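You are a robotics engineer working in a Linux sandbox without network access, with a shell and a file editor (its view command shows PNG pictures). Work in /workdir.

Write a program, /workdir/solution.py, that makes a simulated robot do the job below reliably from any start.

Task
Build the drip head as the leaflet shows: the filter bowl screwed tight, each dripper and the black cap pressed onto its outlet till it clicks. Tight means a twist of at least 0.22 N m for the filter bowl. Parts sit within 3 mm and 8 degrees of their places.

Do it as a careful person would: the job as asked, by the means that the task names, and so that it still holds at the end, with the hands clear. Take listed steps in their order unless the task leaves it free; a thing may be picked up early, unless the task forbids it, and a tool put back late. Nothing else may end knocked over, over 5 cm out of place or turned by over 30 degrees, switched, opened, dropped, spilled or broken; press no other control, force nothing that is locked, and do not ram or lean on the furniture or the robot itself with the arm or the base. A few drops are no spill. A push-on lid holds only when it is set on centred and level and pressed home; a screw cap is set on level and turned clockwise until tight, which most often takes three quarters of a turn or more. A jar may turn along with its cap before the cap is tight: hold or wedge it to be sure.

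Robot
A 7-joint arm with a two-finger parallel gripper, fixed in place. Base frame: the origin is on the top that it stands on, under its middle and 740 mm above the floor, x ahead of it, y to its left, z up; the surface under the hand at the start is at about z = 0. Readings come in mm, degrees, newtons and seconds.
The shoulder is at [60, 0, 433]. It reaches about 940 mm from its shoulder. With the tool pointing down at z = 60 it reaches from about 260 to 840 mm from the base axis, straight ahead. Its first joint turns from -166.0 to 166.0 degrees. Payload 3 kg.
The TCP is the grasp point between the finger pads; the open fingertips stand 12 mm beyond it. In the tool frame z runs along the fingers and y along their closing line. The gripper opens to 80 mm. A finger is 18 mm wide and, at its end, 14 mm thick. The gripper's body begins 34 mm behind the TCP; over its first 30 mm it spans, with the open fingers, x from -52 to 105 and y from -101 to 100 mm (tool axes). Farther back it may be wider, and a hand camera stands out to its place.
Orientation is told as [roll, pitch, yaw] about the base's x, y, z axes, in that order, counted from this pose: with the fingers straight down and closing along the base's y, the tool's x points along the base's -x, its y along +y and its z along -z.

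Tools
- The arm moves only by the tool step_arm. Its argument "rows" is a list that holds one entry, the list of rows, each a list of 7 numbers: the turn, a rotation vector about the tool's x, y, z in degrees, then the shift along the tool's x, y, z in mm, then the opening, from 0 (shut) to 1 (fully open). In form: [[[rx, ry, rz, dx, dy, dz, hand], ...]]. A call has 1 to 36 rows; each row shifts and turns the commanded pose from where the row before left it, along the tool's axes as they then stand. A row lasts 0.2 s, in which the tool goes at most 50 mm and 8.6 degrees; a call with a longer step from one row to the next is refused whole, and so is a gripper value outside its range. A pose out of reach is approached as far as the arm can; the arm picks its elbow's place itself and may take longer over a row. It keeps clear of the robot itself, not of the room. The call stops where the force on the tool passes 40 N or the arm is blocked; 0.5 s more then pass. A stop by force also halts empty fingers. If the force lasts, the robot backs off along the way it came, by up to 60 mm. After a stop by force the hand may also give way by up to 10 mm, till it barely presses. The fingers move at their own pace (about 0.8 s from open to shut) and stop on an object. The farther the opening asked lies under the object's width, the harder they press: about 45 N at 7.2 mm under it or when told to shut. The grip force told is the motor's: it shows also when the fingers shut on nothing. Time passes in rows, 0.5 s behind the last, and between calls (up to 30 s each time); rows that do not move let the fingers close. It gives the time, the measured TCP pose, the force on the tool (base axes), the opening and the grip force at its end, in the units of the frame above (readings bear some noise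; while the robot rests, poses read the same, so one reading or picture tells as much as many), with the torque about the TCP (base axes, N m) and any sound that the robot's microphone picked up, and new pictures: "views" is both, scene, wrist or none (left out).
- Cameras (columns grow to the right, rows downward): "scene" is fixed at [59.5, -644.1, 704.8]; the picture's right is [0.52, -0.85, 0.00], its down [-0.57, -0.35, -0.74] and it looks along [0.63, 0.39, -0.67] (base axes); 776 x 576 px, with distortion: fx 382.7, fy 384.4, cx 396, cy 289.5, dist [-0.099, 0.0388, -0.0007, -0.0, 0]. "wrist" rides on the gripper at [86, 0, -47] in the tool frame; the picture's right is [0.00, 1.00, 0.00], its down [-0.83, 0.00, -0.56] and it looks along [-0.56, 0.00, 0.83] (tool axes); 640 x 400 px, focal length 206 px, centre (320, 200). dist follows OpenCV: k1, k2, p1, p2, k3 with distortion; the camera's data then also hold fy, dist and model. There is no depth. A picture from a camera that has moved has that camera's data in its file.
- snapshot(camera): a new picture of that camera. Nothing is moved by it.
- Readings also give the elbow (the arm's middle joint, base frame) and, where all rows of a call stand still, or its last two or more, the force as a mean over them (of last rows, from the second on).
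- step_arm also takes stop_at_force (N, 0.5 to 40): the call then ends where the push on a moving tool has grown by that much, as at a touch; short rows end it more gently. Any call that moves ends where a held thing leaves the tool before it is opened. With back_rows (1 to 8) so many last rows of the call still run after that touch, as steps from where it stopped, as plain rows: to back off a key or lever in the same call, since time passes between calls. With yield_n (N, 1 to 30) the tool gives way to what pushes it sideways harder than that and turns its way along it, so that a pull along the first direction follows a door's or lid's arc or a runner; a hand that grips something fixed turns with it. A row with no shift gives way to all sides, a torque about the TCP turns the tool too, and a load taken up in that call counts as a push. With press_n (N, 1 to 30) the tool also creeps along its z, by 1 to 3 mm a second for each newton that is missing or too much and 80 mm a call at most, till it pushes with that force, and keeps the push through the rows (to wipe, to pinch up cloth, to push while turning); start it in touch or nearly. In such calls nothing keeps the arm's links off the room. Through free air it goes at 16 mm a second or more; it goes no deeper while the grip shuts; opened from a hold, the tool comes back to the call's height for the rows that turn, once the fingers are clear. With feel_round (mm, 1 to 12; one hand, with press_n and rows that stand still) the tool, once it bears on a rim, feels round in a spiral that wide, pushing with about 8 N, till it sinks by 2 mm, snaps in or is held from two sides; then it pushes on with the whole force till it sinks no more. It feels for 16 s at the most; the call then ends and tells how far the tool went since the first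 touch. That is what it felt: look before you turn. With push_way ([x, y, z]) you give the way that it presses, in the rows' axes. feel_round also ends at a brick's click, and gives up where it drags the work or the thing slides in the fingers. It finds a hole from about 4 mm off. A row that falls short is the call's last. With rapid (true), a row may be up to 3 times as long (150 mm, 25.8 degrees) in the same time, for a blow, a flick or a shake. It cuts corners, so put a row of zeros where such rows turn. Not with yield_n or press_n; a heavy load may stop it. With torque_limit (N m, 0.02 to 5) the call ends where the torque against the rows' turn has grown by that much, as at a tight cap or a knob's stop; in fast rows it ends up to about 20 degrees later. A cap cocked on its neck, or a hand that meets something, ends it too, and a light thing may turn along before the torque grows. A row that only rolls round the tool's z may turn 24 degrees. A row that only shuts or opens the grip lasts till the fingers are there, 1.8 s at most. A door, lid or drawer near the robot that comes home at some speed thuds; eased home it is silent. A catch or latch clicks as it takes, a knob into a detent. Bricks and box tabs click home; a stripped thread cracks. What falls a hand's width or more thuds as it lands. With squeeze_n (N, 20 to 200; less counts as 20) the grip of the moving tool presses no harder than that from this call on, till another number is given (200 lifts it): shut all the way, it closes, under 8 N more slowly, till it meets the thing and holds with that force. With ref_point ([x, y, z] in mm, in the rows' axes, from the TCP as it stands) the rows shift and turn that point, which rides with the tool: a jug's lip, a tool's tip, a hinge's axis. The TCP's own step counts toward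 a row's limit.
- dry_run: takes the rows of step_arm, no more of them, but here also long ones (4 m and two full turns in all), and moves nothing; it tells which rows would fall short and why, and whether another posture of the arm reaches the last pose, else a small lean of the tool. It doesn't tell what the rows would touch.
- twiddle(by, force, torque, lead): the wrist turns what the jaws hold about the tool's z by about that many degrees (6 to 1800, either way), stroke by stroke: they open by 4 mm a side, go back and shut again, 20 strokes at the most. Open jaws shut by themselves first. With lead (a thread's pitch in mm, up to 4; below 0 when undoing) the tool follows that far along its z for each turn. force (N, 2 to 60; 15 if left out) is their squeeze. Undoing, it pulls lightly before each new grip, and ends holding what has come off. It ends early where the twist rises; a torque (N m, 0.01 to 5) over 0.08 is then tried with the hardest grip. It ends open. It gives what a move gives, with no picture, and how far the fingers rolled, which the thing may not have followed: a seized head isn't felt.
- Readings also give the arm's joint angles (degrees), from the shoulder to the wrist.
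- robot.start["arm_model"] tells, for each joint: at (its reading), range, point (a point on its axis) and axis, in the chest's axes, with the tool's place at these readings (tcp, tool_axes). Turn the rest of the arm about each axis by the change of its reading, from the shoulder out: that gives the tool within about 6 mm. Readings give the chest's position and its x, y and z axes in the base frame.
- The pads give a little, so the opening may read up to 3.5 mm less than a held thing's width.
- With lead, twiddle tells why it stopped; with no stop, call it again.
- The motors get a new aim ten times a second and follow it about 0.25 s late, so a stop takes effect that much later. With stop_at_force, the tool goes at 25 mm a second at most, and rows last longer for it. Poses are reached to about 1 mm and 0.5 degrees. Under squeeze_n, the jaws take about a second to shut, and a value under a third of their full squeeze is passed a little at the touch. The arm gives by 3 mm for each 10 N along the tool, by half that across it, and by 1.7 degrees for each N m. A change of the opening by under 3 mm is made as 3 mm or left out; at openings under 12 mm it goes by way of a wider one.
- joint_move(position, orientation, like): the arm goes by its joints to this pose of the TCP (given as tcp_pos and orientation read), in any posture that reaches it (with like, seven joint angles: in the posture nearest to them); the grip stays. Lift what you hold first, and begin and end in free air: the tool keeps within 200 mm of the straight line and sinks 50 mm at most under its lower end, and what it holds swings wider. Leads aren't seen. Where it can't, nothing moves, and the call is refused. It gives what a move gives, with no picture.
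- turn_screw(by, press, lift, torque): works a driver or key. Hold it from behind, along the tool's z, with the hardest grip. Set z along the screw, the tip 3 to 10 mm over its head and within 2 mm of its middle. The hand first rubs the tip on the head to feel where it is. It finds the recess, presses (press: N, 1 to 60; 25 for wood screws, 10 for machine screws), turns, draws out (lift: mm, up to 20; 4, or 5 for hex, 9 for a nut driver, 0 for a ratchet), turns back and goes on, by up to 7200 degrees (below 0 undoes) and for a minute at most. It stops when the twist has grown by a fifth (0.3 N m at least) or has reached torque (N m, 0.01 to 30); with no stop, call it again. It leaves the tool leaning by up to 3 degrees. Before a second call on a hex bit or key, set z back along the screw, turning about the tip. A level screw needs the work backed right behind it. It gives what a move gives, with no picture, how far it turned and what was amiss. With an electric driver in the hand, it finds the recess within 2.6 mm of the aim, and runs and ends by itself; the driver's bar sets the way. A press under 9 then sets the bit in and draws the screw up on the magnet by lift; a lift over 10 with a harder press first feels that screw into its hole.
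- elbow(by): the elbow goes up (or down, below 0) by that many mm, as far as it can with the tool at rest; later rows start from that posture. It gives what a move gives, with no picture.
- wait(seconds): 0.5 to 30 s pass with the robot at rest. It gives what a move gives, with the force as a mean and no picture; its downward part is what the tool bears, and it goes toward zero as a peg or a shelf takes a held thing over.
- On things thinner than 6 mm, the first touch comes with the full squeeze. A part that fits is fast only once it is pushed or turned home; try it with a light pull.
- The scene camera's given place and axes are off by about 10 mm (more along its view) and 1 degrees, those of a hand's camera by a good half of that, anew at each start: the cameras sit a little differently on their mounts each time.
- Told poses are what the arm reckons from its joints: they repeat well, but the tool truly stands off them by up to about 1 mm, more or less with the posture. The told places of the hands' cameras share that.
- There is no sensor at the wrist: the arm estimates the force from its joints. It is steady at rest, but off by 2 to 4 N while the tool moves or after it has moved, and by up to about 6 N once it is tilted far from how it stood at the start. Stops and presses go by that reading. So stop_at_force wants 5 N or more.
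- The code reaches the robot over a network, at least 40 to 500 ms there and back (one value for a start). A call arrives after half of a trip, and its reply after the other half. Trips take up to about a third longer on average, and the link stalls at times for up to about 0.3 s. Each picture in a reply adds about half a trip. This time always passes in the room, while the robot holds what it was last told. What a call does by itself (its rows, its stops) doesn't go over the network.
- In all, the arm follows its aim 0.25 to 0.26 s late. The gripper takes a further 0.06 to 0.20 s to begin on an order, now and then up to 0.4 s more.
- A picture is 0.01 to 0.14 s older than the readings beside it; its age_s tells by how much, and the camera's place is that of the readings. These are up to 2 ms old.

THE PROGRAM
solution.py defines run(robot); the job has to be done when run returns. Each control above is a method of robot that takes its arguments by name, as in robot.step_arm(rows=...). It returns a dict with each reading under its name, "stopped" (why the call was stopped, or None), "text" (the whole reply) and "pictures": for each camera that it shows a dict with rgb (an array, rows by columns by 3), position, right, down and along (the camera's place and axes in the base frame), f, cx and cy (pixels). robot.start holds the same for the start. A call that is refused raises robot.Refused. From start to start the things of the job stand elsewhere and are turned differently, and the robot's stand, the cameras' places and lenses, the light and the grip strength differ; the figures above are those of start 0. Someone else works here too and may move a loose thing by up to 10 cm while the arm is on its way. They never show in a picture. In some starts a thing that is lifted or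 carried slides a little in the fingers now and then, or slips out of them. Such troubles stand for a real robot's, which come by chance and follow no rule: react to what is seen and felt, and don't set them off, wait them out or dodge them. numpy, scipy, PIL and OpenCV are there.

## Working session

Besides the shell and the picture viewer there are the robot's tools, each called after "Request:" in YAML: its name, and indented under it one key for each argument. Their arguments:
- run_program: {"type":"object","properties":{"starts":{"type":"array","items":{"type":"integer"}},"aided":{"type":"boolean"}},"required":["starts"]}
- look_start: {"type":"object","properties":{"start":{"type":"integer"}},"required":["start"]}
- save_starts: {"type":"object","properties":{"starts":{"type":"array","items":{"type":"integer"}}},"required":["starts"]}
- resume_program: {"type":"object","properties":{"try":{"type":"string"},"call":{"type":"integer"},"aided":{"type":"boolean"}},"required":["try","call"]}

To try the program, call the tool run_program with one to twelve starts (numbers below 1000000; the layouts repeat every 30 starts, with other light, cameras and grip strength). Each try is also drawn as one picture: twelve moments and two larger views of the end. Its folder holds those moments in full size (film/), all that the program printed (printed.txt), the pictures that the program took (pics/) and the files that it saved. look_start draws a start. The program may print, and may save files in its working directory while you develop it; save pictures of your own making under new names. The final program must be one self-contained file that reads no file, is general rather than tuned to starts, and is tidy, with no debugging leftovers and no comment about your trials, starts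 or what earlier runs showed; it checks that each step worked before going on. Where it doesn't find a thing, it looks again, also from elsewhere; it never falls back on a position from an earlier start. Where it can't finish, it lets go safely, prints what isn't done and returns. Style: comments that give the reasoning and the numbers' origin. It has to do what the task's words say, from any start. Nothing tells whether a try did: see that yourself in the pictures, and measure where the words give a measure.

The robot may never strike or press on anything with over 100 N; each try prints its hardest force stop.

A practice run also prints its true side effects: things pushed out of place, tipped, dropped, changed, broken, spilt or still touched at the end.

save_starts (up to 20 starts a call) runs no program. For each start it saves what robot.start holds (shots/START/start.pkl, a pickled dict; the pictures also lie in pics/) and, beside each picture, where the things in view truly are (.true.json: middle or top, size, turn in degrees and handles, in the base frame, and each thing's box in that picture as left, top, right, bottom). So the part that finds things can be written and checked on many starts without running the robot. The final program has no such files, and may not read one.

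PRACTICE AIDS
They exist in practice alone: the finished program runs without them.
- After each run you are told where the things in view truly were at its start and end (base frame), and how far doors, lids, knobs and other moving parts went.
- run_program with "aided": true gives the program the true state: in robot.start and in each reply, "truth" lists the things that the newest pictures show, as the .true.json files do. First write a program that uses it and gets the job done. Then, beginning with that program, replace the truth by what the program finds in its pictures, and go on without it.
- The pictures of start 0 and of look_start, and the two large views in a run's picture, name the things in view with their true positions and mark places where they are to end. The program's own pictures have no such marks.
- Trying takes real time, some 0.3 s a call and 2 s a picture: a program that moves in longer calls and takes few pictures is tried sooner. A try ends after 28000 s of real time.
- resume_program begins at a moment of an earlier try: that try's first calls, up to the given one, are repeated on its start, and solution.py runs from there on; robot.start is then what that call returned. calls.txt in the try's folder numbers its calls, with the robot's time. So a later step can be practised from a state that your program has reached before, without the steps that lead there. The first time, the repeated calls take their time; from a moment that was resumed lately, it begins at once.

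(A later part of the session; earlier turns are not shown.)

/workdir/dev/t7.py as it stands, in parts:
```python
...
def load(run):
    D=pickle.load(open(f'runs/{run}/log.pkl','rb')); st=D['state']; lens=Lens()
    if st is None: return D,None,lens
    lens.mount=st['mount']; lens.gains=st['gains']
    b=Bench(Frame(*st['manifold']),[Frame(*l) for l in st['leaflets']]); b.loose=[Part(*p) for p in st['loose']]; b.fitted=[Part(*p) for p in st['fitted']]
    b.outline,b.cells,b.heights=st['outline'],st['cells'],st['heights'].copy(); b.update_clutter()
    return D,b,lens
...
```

View /workdir/dev/a.png

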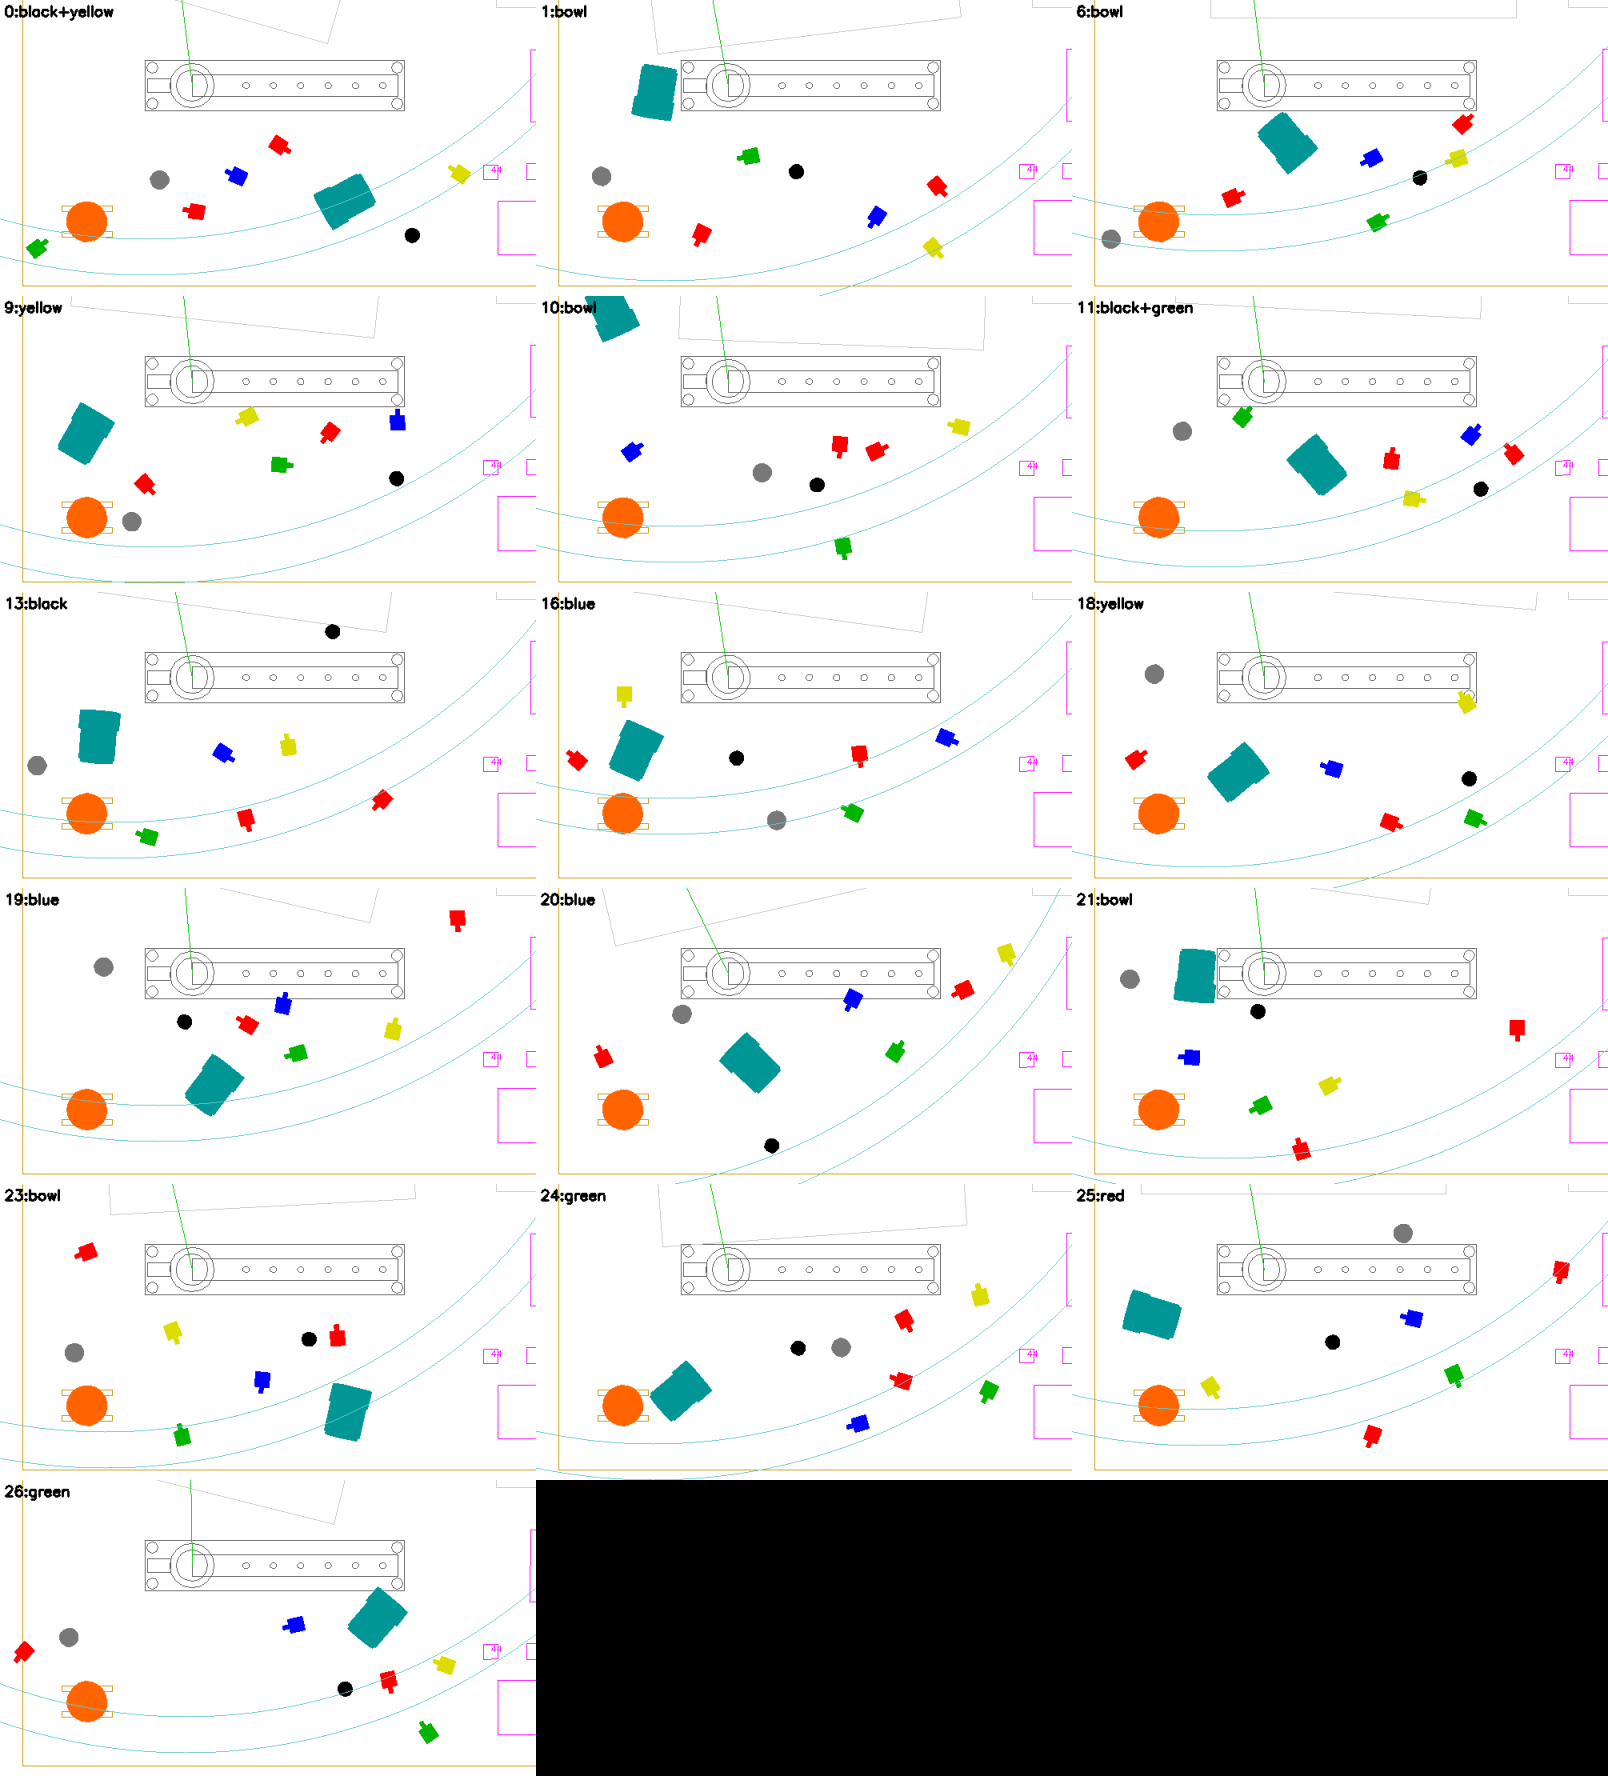

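```bash
cd /workdir && python3 - <<'EOF'
import json,glob,cv2,numpy as np
ims=[]
for s,w in ((18,'yellow'),(19,'blue'),(20,'blue'),(13,'blank'),(21,'bowl'),(1,'bowl')):
    best=None
    for c in ('scene','wrist'):
        T=json.load(open(f'shots/{s}/pics/000_{c}.true.json'))['things']
        for t in T:
            if w in t['name']:
                k=[x for x in t if 'box' in x][0]; b=t[k]; print(s,c,t['centre'],t['tilt'],b)
                if best is None or b[2]-b[0]>best[1][2]-best[1][0]: best=(c,b)
    c,b=best; im=cv2.imread(f'shots/{s}/pics/000_{c}.png'); cx,cy=(b[0]+b[2])/2,(b[1]+b[3])/2; k=3.
    ims.append(cv2.warpAffine(im,np.float32([[k,0,220-k*cx],[0,k,150-k*cy]]),(440,300),flags=cv2.INTER_CUBIC))
cv2.imwrite('dev/a.png',np.vstack([np.hstack(ims[:3]),np.hstack(ims[3:])]))
EOF
```

```text
18 scene [586.0, 356.0, 10.0] 90 [343, 458, 361, 472]
18 wrist [586.0, 356.0, 10.0] 90 [532, 174, 548, 190]
19 scene [679.0, 132.0, 10.0] 90 [470, 431, 482, 439]
19 wrist [679.0, 132.0, 10.0] 90 [168, 205, 180, 217]
20 scene [172.0, 608.0, 10.0] 90 [408, 288, 422, 303]
20 wrist [172.0, 608.0, 10.0] 90 [410, 171, 422, 187]
13 scene [170.0, 562.0, 10.0] 0 [483, 390, 494, 401]Traceback (most recent call last):
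  File "<stdin>", line 9, in <module>
IndexError: list index out of range
```

View /workdir/dev/a.png

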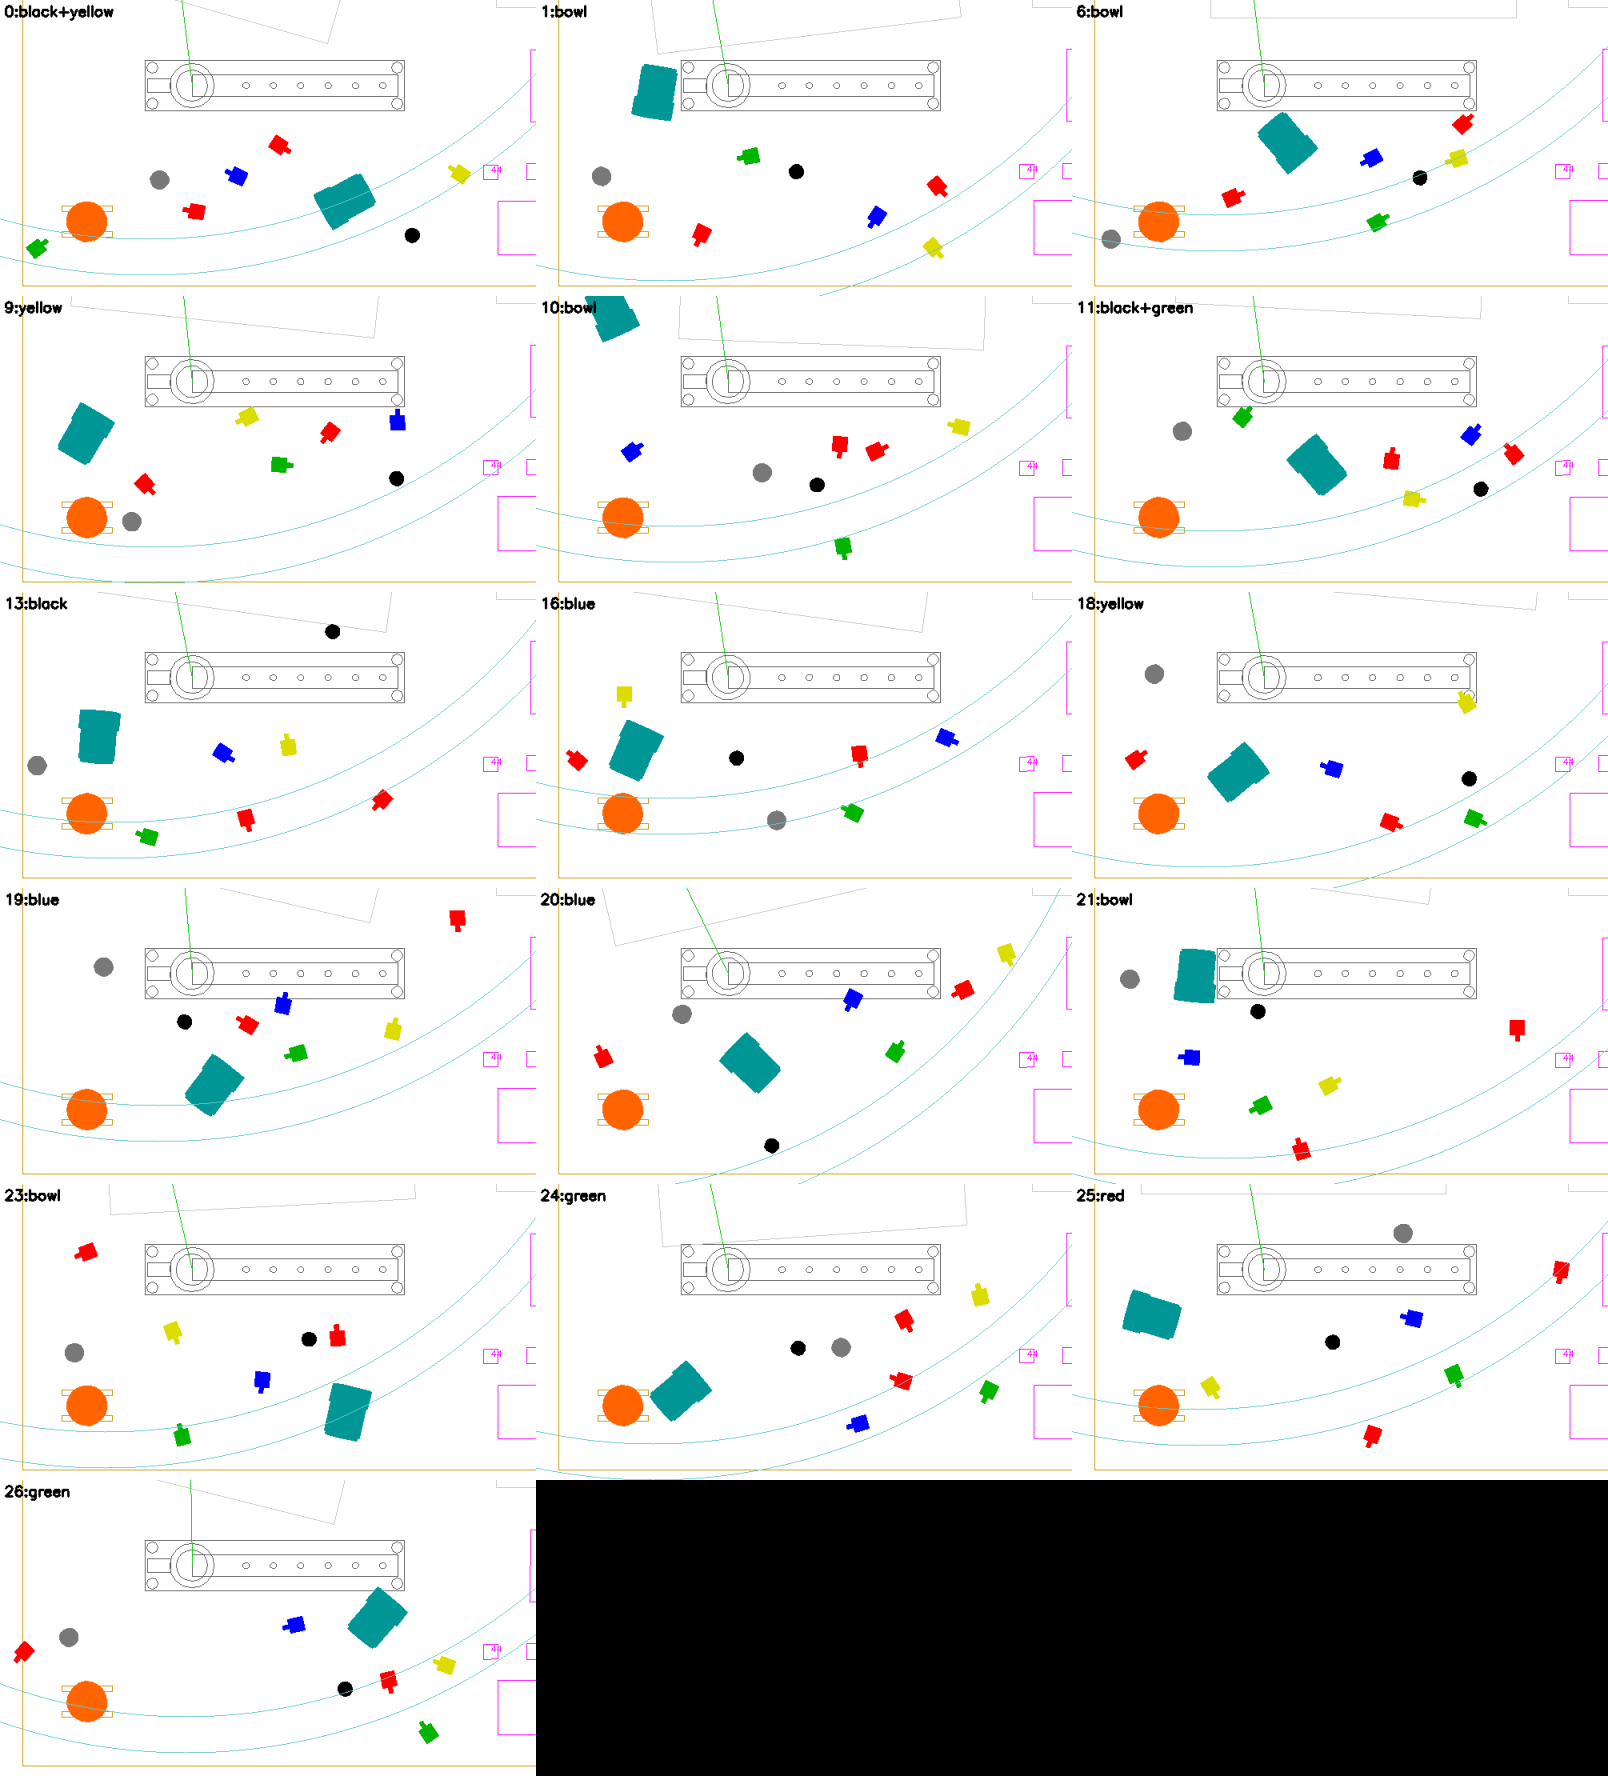

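```bash
cd /workdir && wc -l src/*.py dev/*.py && cat src/a_head.py
```

```text
   174 src/a_head.py
   339 src/b_vision.py
   175 src/c_parts.py
   237 src/d_world.py
   350 src/e_plan.py
    95 src/f_arm.py
   352 src/g_job.py
    50 dev/base.py
     4 dev/build.py
    33 dev/col.py
    21 dev/common.py
    55 dev/dbg.py
    19 dev/e1.py
    18 dev/e2.py
    12 dev/e3.py
     8 dev/e4.py
    22 dev/e5.py
    14 dev/e6.py
    14 dev/e7.py
     6 dev/ed.py
    94 dev/fitdims.py
     8 dev/full.py
    15 dev/lg.py
    24 dev/load.py
    19 dev/mont.py
    11 dev/pics.py
    47 dev/sim.py
     1 dev/st.py
     6 dev/state.py
    15 dev/t1.py
    12 dev/t10.py
    21 dev/t11.py
     6 dev/t12.py
    10 dev/t13.py
     8 dev/t14.py
    42 dev/t15.py
     9 dev/t16.py
    27 dev/t2.py
    11 dev/t3.py
    26 dev/t4.py
    11 dev/t5.py
     9 dev/t6.py
    19 dev/t7.py
     9 dev/t8.py
    19 dev/t9.py
    13 dev/tab.py
    16 dev/up.py
  2506 total
"""Builds the drip head shown on its leaflet, with the hand camera as the only eye.

1. Find the manifold from above, and calibrate the hand camera on it from several sides.
2. Read from the leaflet which colour goes on which outlet.
3. Fit gasket, screen, bowl and the six outlet parts in the leaflet's order. A part that lies on its
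   side is first stood up on a free spot: taken with the hand tilted one way, set down tilted the other.

Every grasp, set-down and path is chosen among many candidates by checking a model of the whole arm
against a model of the bench. Lengths are in mm, angles in degrees, forces in N. The sizes of the
things were measured by fitting their outlines in calibrated pictures, those of the hand by touch.
"""
import itertools
from dataclasses import dataclass

import cv2
import numpy as np
from scipy import ndimage
from scipy.spatial.transform import Rotation

UP = np.array([0.0, 0.0, 1.0])

# The manifold in its own frame: origin on the bench under the neck, x along the outlets, y to the leaflet.
PLATE = ((-65, -35, 0), (295, 35, 6))
BAR = ((0, -15, 0), (286, 15, 36))
INLET = ((-62, -9, 6), (-30, 9, 31))
BOLTS = [(x, y) for x in (-55, 285) for y in (-25, 25)]
DECK = 36.0                                     # top of the bar and of the shoulder round the neck
SHOULDER_R = 31.0
NECK_R, NECK_BORE, NECK_TOP = 22.0, 16.6, 49.5
PEG_R, PEG_TOP = 8.4, 48.0
OUTLETS = 75.0 + 38.0 * np.arange(6)
BARB_R, BARB_TOP = 3.4, 47.3
SIGN_BOARD = ((145, 320, 0), (900, 345, 403))   # stands on the same bench, behind the leaflets
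LABEL_Y, LABEL_Z, LABEL_HALF = -25.7, 6.5, 8.0

# A leaflet is a sheet that leans back on a card stand.
SHEET_HALF, SHEET_LENGTH, SHEET_LEAN, STAND_DEPTH = 210.0, 304.0, 30.0, 193.0

# A part is a stack of cylinders (radius, from, to), counted from the face that meets the manifold.
DRIPPER = ((10.0, 0.0, 20.0), (2.9, 20.0, 29.0))
SHAPES = {
    "gasket": ((28.0, 0.0, 4.0),),
    "screen": ((13.0, 0.0, 62.0),),
    "bowl": ((27.8, 0.0, 24.0), (25.0, 24.0, 66.0), (22.5, 66.0, 70.0)),
    "black": ((10.0, 0.0, 20.0),),
    "blue": DRIPPER, "red": DRIPPER, "yellow": DRIPPER, "green": DRIPPER,
}
KIT = {"bowl": 1, "gasket": 1, "blue": 1, "green": 1, "red": 2, "yellow": 1, "screen": 1, "black": 1}
GASKET_BORE, SCREEN_BORE = 23.0, 9.0
REST_TOP = 10.0                                 # the gasket waits on two wooden rails this high,
RAILS = [((-35, y - 4, 0), (35, y + 4, REST_TOP - 1)) for y in (-18, 18)] + [((-5, -14, 0), (5, 14, 5))]

# Hue (middle, half width) and least saturation. The wood has hue 37 and saturation 0.3 to 0.45.
WOOD = (1.16, 1.02, 0.82)                       # its red, green and blue when the paper is white
COLOURS = {
    "red": (1, 14, 0.50), "gasket": (19, 11, 0.55), "yellow": (49, 9, 0.60),
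    "green": (125, 35, 0.30), "bowl": (182, 20, 0.35), "blue": (224, 18, 0.45),
}

# The hand camera's nominal place and axes (right, down, along) in the tool frame.
CAMERA_PLACE = np.array([86.3, 0.0, -46.7])
CAMERA_AXES = np.array([[0, 1, 0], [-0.827, 0, -0.5622], [-0.5622, 0, 0.827]]).T
FINGERTIP = 12.5


class Trouble(Exception):
    """A step did not work out; the caller looks again and tries anew."""


# ---------------------------------------------------------------------------------------------- geometry

def unit(v):
    return v / (np.linalg.norm(v, axis=-1, keepdims=True) + 1e-12)


def wrap(angle):
    return (angle + 180.0) % 360.0 - 180.0


def heading(angle):
    a = np.radians(angle)
    return np.stack([np.cos(a), np.sin(a), np.zeros_like(a)], axis=-1)


def bearing(v):
    return np.degrees(np.arctan2(v[..., 1], v[..., 0]))


def grid(*ranges):
    return np.array(list(itertools.product(*ranges)), float).reshape(-1, len(ranges))


def tool_axes(pose):
    """Axes of poses [x, y, z, yaw, tilt]. The camera looks towards `yaw`; `tilt` turns the hand about
    the fingers' closing line, and above 0 it raises the camera and leans the wrist towards `yaw`."""
    pose = np.asarray(pose, float)
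    ahead, tilt = heading(pose[..., 3]), np.radians(pose[..., 4])[..., None]
    x = -ahead * np.cos(tilt) + UP * np.sin(tilt)
    z = -ahead * np.sin(tilt) - UP * np.cos(tilt)
    return np.stack([x, np.cross(z, x), z], axis=-1)


def raised(pose, by):
    return pose + np.array([0, 0, by, 0, 0])


class Frame:
    """A level frame on the bench."""

    def __init__(self, x, y, yaw, z=0.0):
        self.origin, self.yaw = np.array([x, y, z], float), float(yaw)
        self.axes = np.column_stack([heading(self.yaw), heading(self.yaw + 90.0), UP])

    def to_base(self, points):
        return np.asarray(points, float) @ self.axes.T + self.origin

    def to_local(self, points):
        return (points - self.origin) @ self.axes


@dataclass(eq=False)
class Part:
    kind: str
    foot: np.ndarray        # middle of the face that meets the manifold
    axis: np.ndarray        # points up once the part is fitted
    match: float = 1.0      # how well the picture agreed with the shape, 0 to 1
    clarity: float = 0.0    # how well that picture could tell, 0 to 1

    @property
    def shape(self):
        return SHAPES[self.kind]

    @property
    def middle(self):
        return self.foot + self.axis * self.grip_length / 2

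    @property
    def grip_length(self):
        """Length of the thick stretch, without a dripper's nozzle."""
        return max(top for radius, _, top in self.shape if radius > 5)

    @property
    def upright(self):
        return self.axis[2] > 0.95

    def rims(self, count=20):
        """Points round both ends of each cylinder."""
        ring = circle(self.axis, count)
        return [np.vstack([self.foot + self.axis * h + ring * radius for h in ends])
                for radius, *ends in self.shape]


def circle(axis, count):
    first = unit(np.cross(axis, [0.6, 0.64, 0.48]))
    a = np.arange(count)[:, None] * 2 * np.pi / count
    return np.cos(a) * first + np.sin(a) * np.cross(axis, first)


def box_corners(low, high):
    return grid(*zip(low, high))


def finger_blocks(gap):
    """Corners of each finger's tip and of its slanting shank, in the tool frame."""
    tip = box_corners((-9, 0, -9), (9, 14, FINGERTIP))
    shank = np.vstack([grid((-9, 9), (4, 16), (-9,)), grid((-10.5, 10.5), (0, 27), (-42,))])
    return [(block + [0, gap / 2, 0]) * [1, side, 1] for side in (-1, 1) for block in (tip, shank)]


def sheet_points(leaflet, across, up):
    """Points of a leaflet's face. Its frame has x along the sheet's foot and y to the back."""
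    lean = np.radians(SHEET_LEAN)
    across, up = np.broadcast_arrays(np.asarray(across, float), np.asarray(up, float))
    return leaflet.to_base(np.stack([across, up * np.sin(lean), 2 + up * np.cos(lean)], axis=-1))
```

```bash
cd /workdir && cat src/d_world.py
```

```text
# -------------------------------------------------------------------------------- models of arm and bench

SHOULDER = np.array([60.0, 0.0, 433.0])
UPPER_ARM, FOREARM, WRIST_OFFSET, HAND_LENGTH = 326.6, 392.8, 88.0, 207.0     # from start["arm_model"]
LAST_JOINT, WRIST_BACK = (-209.0, 119.0), -33.0                              # joint limits, likewise
PLENTY = 30.0           # more room than this is not told apart

# The hand behind its fingers, as spheres [x, y, z, radius] in the tool frame.
HAND = np.vstack([grid((-20, 20), np.linspace(-90, 90, 11), (-47,), (12,)),                 # palm
                  grid((0,), np.linspace(-70, 70, 5), (-72, -120), (33,)),                  # body
                  grid((-43,), (-15, 15), (-53, -73), (11,)),                               # the camera's clamp
                  [(88, -5, -60, 17), (88, 5, -60, 17), (65, 0, -75, 11), (45, 0, -85, 11)],  # camera and stalk
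                  [(0, 0, -125, 46), (0, 0, -165, 50), (0, 0, -HAND_LENGTH, 50), (0, 0, -240, 48)]])


def finger_spheres(gap):
    finger = np.vstack([grid((-9, 0, 9), (0, 14), (FINGERTIP, 2, -8), (0,)),
                        grid((-6, 6), (8, 15), (-19,), (4,)), grid((-6, 6), (8, 20), (-31,), (4,))])
    finger[:, 1] += gap / 2
    return np.vstack([finger, finger * [1, -1, 1, 1]])


def arm_spheres(poses, axes):
    """The forearm and wrist with the elbow at its highest, as centres and radii, and how far (mm, or
    degrees of the last joint) each pose is from being out of reach."""
    fingers = axes[..., 2]
    hand_end = poses[:, :3] - HAND_LENGTH * fingers
    left = unit(np.cross(UP, hand_end - SHOULDER))
    hinge = left = unit(left - fingers * (left * fingers).sum(axis=1, keepdims=True))
    for _ in range(5):      # the wrist's hinge is square to both the fingers and the forearm
        offset = np.cross(fingers, hinge)
        wrist = hand_end - WRIST_OFFSET * offset
        span = np.linalg.norm(wrist - SHOULDER, axis=1, keepdims=True)
        line = (wrist - SHOULDER) / span
        along = np.minimum((UPPER_ARM ** 2 - FOREARM ** 2 + span ** 2) / (2 * span), UPPER_ARM)
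        elbow = SHOULDER + line * along + unit(UP - line * line[:, 2:]) * np.sqrt(UPPER_ARM ** 2 - along ** 2)
        chord = unit(wrist - elbow)
        forearm = unit(chord - 0.215 * unit(UP - chord * chord[:, 2:]))     # its axis passes over the elbow
        square = np.cross(forearm, fingers)
        hinge = unit(square * np.sign((square * left).sum(axis=1, keepdims=True)) + 0.08 * left)
    upper = unit(elbow - SHOULDER)
    upper = unit(upper + 0.261 * unit(UP - upper * upper[:, 2:]))           # and so does the upper arm's
    across = unit(np.cross(UP, line))
    spheres = [(wrist, 55), (wrist + 82 * hinge, 52)] + [(elbow + side * across, 55) for side in (-55, 0, 55)]
    spheres += [(SHOULDER + out * upper, 60) for out in (160, 210, 260)]
    spheres += [(wrist - back * forearm + 85 * hinge, 32) for back in (60, 110)]
    spheres += [(wrist - back * forearm + side * hinge, 56) for back, side in ((170, 40), (230, 0), (300, 0))]
    plain = bearing(hand_end - SHOULDER) - poses[:, 3]
    last = plain + wrap(np.degrees(np.arctan2((offset * axes[..., 1]).sum(axis=1),
                                              -(offset * axes[..., 0]).sum(axis=1))) - plain)
    bend = np.degrees(np.arctan2((offset * forearm).sum(axis=1), (fingers * forearm).sum(axis=1)))
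    slack = np.min([UPPER_ARM + FOREARM - 4 - span[:, 0], bend - WRIST_BACK - 8,
                    last - LAST_JOINT[0] - 10, LAST_JOINT[1] - 10 - last], axis=0)
    doubt = 30 * np.exp(-(square ** 2).sum(axis=1, keepdims=True) / 0.08)   # a straight wrist may be rolled any way
    return np.stack([centre for centre, _ in spheres], axis=1), [r for _, r in spheres] + doubt, slack


class Solid:
    """A box, or a cylinder along its own z, given by its middle, axes and half sizes."""

    def __init__(self, middle, axes, half, cylinder=False):
        self.middle, self.axes, self.half, self.cylinder = middle, axes, np.array(half, float), cylinder
        self.extent = abs(axes) @ self.half

    @classmethod
    def box(cls, frame, low, high):
        return cls(frame.to_base(np.add(low, high) / 2), frame.axes, np.subtract(high, low) / 2)

    @classmethod
    def rod(cls, foot, axis, radius, low, high):
        axes = np.column_stack([*circle(axis, 4)[:2], axis])
        return cls(foot + axis * (low + high) / 2, axes, (radius, radius, (high - low) / 2), True)

    def corners(self):
        if self.cylinder:
            local = np.vstack([(circle(UP, 16) + end * UP) * self.half for end in (-1, 1)])
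        else:
            local = box_corners(-self.half, self.half)
        return local @ self.axes.T + self.middle

    def distance(self, points):
        local = abs((points - self.middle) @ self.axes)
        if self.cylinder:
            beyond = np.stack([np.hypot(local[..., 0], local[..., 1]), local[..., 2]], axis=-1) - self.half[1:]
        else:
            beyond = local - self.half
        return np.linalg.norm(np.maximum(beyond, 0), axis=-1) + np.minimum(beyond.max(axis=-1), 0)


def part_solids(part):
    return [Solid.rod(part.foot, part.axis, *cylinder) for cylinder in part.shape]


def manifold_solids(frame):
    solids = [Solid.box(frame, *box) for box in (PLATE, BAR, INLET)]
    solids += [Solid.rod(frame.origin, UP, SHOULDER_R, 0, DECK), Solid.rod(frame.origin, UP, NECK_R, 0, NECK_TOP)]
    solids += [Solid.rod(frame.to_base([x, y, 0]), UP, 7.5, 0, 13) for x, y in BOLTS]
    return solids + [Solid.rod(frame.to_base([x, 0, 0]), UP, BARB_R + 1, 0, BARB_TOP) for x in OUTLETS]


def leaflet_solids(leaflet):
    """The sheet, as the face of a leaning block, and the back of its stand."""
    axes = leaflet.axes @ Rotation.from_euler("x", -SHEET_LEAN, degrees=True).as_matrix()
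    middle = sheet_points(leaflet, 0, SHEET_LENGTH / 2) + axes[:, 1] * 50
    return [Solid(middle, axes, (SHEET_HALF + 2, 52, SHEET_LENGTH / 2 + 2)),
            Solid.box(leaflet, (-SHEET_HALF, 110, 0), (SHEET_HALF, STAND_DEPTH, 150))]


def nearest(solids, points, radii=0.0, most=PLENTY):
    """Distance of spheres from the nearest solid, up to `most`."""
    flat, radii = points.reshape(-1, 3), np.broadcast_to(radii, points.shape[:-1]).ravel()
    result, reach = np.full(len(flat), most), radii + most
    x, y, z = np.ascontiguousarray(flat.T)
    for solid in solids:
        near = np.flatnonzero(abs(y - solid.middle[1]) < reach + solid.extent[1])
        near = near[(z[near] - solid.middle[2] < reach[near] + solid.extent[2])
                    & (abs(x[near] - solid.middle[0]) < reach[near] + solid.extent[0])]
        result[near] = np.minimum(result[near], solid.distance(flat[near]) - radii[near])
    return result.reshape(points.shape[:-1])


class Bench:
    """What is known to stand on the bench."""

    CELL, LEVELS = 4.0, np.arange(2.0, 64.0, 6.0)

    def __init__(self, manifold, leaflets):
        self.manifold, self.leaflets = manifold, leaflets
        self.loose, self.fitted, self.clutter, self.rails = [], [], [], []
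        x, y = np.meshgrid(np.arange(-320.0, 660.0, self.CELL), np.arange(-340.0, 130.0, self.CELL))
        self.cells, self.tally, self.outline = manifold.to_base(np.dstack([x, y, 0 * x])), 0, None

    def fixtures(self):
        return manifold_solids(self.manifold) + [solid for part in self.fitted for solid in part_solids(part)]

    def sheets(self):
        return [solid for leaflet in self.leaflets for solid in leaflet_solids(leaflet)]

    def obstacles(self, ignore=None):
        return (self.fixtures() + self.sheets() + self.clutter + self.rails + [Solid.box(self.manifold, *SIGN_BOARD)]
                + [solid for part in self.loose if part is not ignore for solid in part_solids(part)])

    def room(self, poses, gap, ignore=None, held=None):
        """For each pose the clearance of the fingers, that of the hand with the spheres `held` (tool frame),
        that of the arm, and the slack of the reach. The arm's posture is known less well: its room counts half."""
        poses = np.atleast_2d(poses)
        axes = tool_axes(poses)
        centres, radii, slack = arm_spheres(poses, axes)
        room, able = np.tile(np.minimum(slack, PLENTY)[:, None], 4), slack > -20
        if able.any():
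            solids = self.obstacles(ignore)
            hand = HAND if held is None else np.vstack([HAND, held])
            for column, spheres in enumerate((finger_spheres(gap), hand)):
                points = spheres[:, :3] @ axes[able].transpose(0, 2, 1) + poses[able, None, :3]
                room[able, column] = nearest(solids, points, spheres[:, 3]).min(axis=1)
            room[able, 2] = nearest(solids, centres[able], radii[able], 2 * PLENTY).min(axis=1) / 2 + 2
        return room

    def inside(self, points):
        """How far points lie inside the bench's edge."""
        return np.array([cv2.pointPolygonTest(self.outline, tuple(point[:2]), True) for point in np.atleast_2d(points)])

    def backdrop(self, view):
        """Mask of the manifold, the leaflets and the room beyond the bench."""
        mask = view.paint([solid.corners() for solid in self.fixtures() + self.sheets()], 2)
        corners = np.column_stack([self.outline[:, 0], np.zeros(len(self.outline))])
        return mask | ~view.paint([np.linspace(corners, np.roll(corners, 1, axis=0), 30).reshape(-1, 3)])

    def votes(self, view, unknown, levels):
        """For points at these levels over the bench: does the view see bare wood through them, or something else?"""
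        seen = view.sample(np.where(unknown, np.nan, view.likeness("wood")),
                           view.project(self.cells + UP * np.reshape(levels, (-1, 1, 1, 1))), np.nan)
        return np.array([seen > 0.5, seen <= 0.5], np.int16)

    def find_outline(self, views):
        bare, other = sum(self.votes(view, view.fingers(), 0.0) for view in views)[:, 0]
        labels = ndimage.label(ndimage.binary_opening((bare > 2 * other) & (bare > 1), iterations=2))[0]
        self.outline = cv2.convexHull(np.float32(self.cells[labels == np.bincount(labels[labels > 0]).argmax()][:, :2]))

    def carve(self, views):
        """Puts boxes round what is on the bench and is none of the parts: a point counts as taken unless bare
        wood has been seen through it."""
        for view in views:
            parts = view.paint([rim for part in self.loose for rim in part.rims()], 3)
            self.tally = self.tally + self.votes(view, view.fingers() | self.backdrop(view) | parts, self.LEVELS)
        known = self.fixtures() + self.sheets() + [solid for part in self.loose for solid in part_solids(part)]
        self.tally[1][:, nearest(known, self.cells + UP * 6) < 12] = 0
        taken = (self.tally[1] > 2) & (self.tally[0] < 1.5)
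        heights = np.logical_and.accumulate(taken).sum(axis=0) * (self.LEVELS[1] - self.LEVELS[0])
        labels, count = ndimage.label(ndimage.binary_opening(heights > 0, np.ones((3, 3))))
        self.clutter = []
        for blob in (labels == label for label in range(1, count + 1)):
            middle, size, angle = cv2.minAreaRect(np.float32(self.cells[blob][:, :2]))
            half = np.array(size) / 2 + self.CELL / 2
            self.clutter.append(Solid.box(Frame(*middle, angle), (*-half, 0), (*half, heights[blob].max() + 4)))

    def plausible(self, place):
        """Whether a loose part can lie there: on the bench near the manifold, and not inside something."""
        x = self.manifold.to_local(place)[0]
        return x < 540 and self.inside(place)[0] > -12 and nearest(self.fixtures() + self.sheets(), place[None])[0] > 1

    def observe(self, view, held=None):
        """Brings the list of loose parts up to date with a view."""
        hidden = view.fingers() | view.paint(held.rims() if held else [], 4)
        covered, found = self.backdrop(view) | hidden, []
        for kind, count in KIT.items():
            count -= sum(part.kind == kind for part in self.fitted + ([held] if held else []))
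            known = [part for part in self.loose if part.kind == kind]
            seen = self.search(view, kind, known, found, covered, hidden) if count else []
            for old in known:
                same = [part for part in seen if np.linalg.norm(part.middle - old.middle) < 18]
                if same and trust(old) > trust(same[0]) + 0.1 and np.linalg.norm(same[0].middle - old.middle) < 8:
                    seen[seen.index(same[0])] = old
                elif not same and not (in_sight(view, old, hidden) and trust_in(view, old) > 0.8 * old.clarity):
                    seen.append(old)
            # Of look-alikes only the best are kept; the others stay clutter.
            for part in sorted(seen, key=lambda part: -part.match - 0.2 * part.clarity)[:count]:
                found.append(part)
                covered = covered | view.paint(part.rims(), 1)
        self.loose = found
        for part in found:
            if part.kind == "gasket" and part.foot[2] > 5 and trust(part) > 0.6:
                self.rails = [Solid.box(Frame(*part.foot[:2], self.manifold.yaw), *rail) for rail in RAILS]

    def search(self, view, kind, known, others, covered, hidden):
        seen = []
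        places = [part.middle for part in known if in_sight(view, part, hidden)]
        for place in places + list(seeds(view, kind, hidden if kind in COLOURS else covered)):
            if (self.plausible(place) and np.linalg.norm(place - view.place) < 540
                    and all(np.linalg.norm(place - part.middle) > 12 for part in seen + others)):
                part = fit_part(view, kind, place, covered, hidden)
                if (part is not None and part.match > 0.55 and self.plausible(part.middle)
                        and all(np.linalg.norm(part.middle - other.middle) > 14 for other in seen + others)):
                    seen.append(part)
        return seen
```

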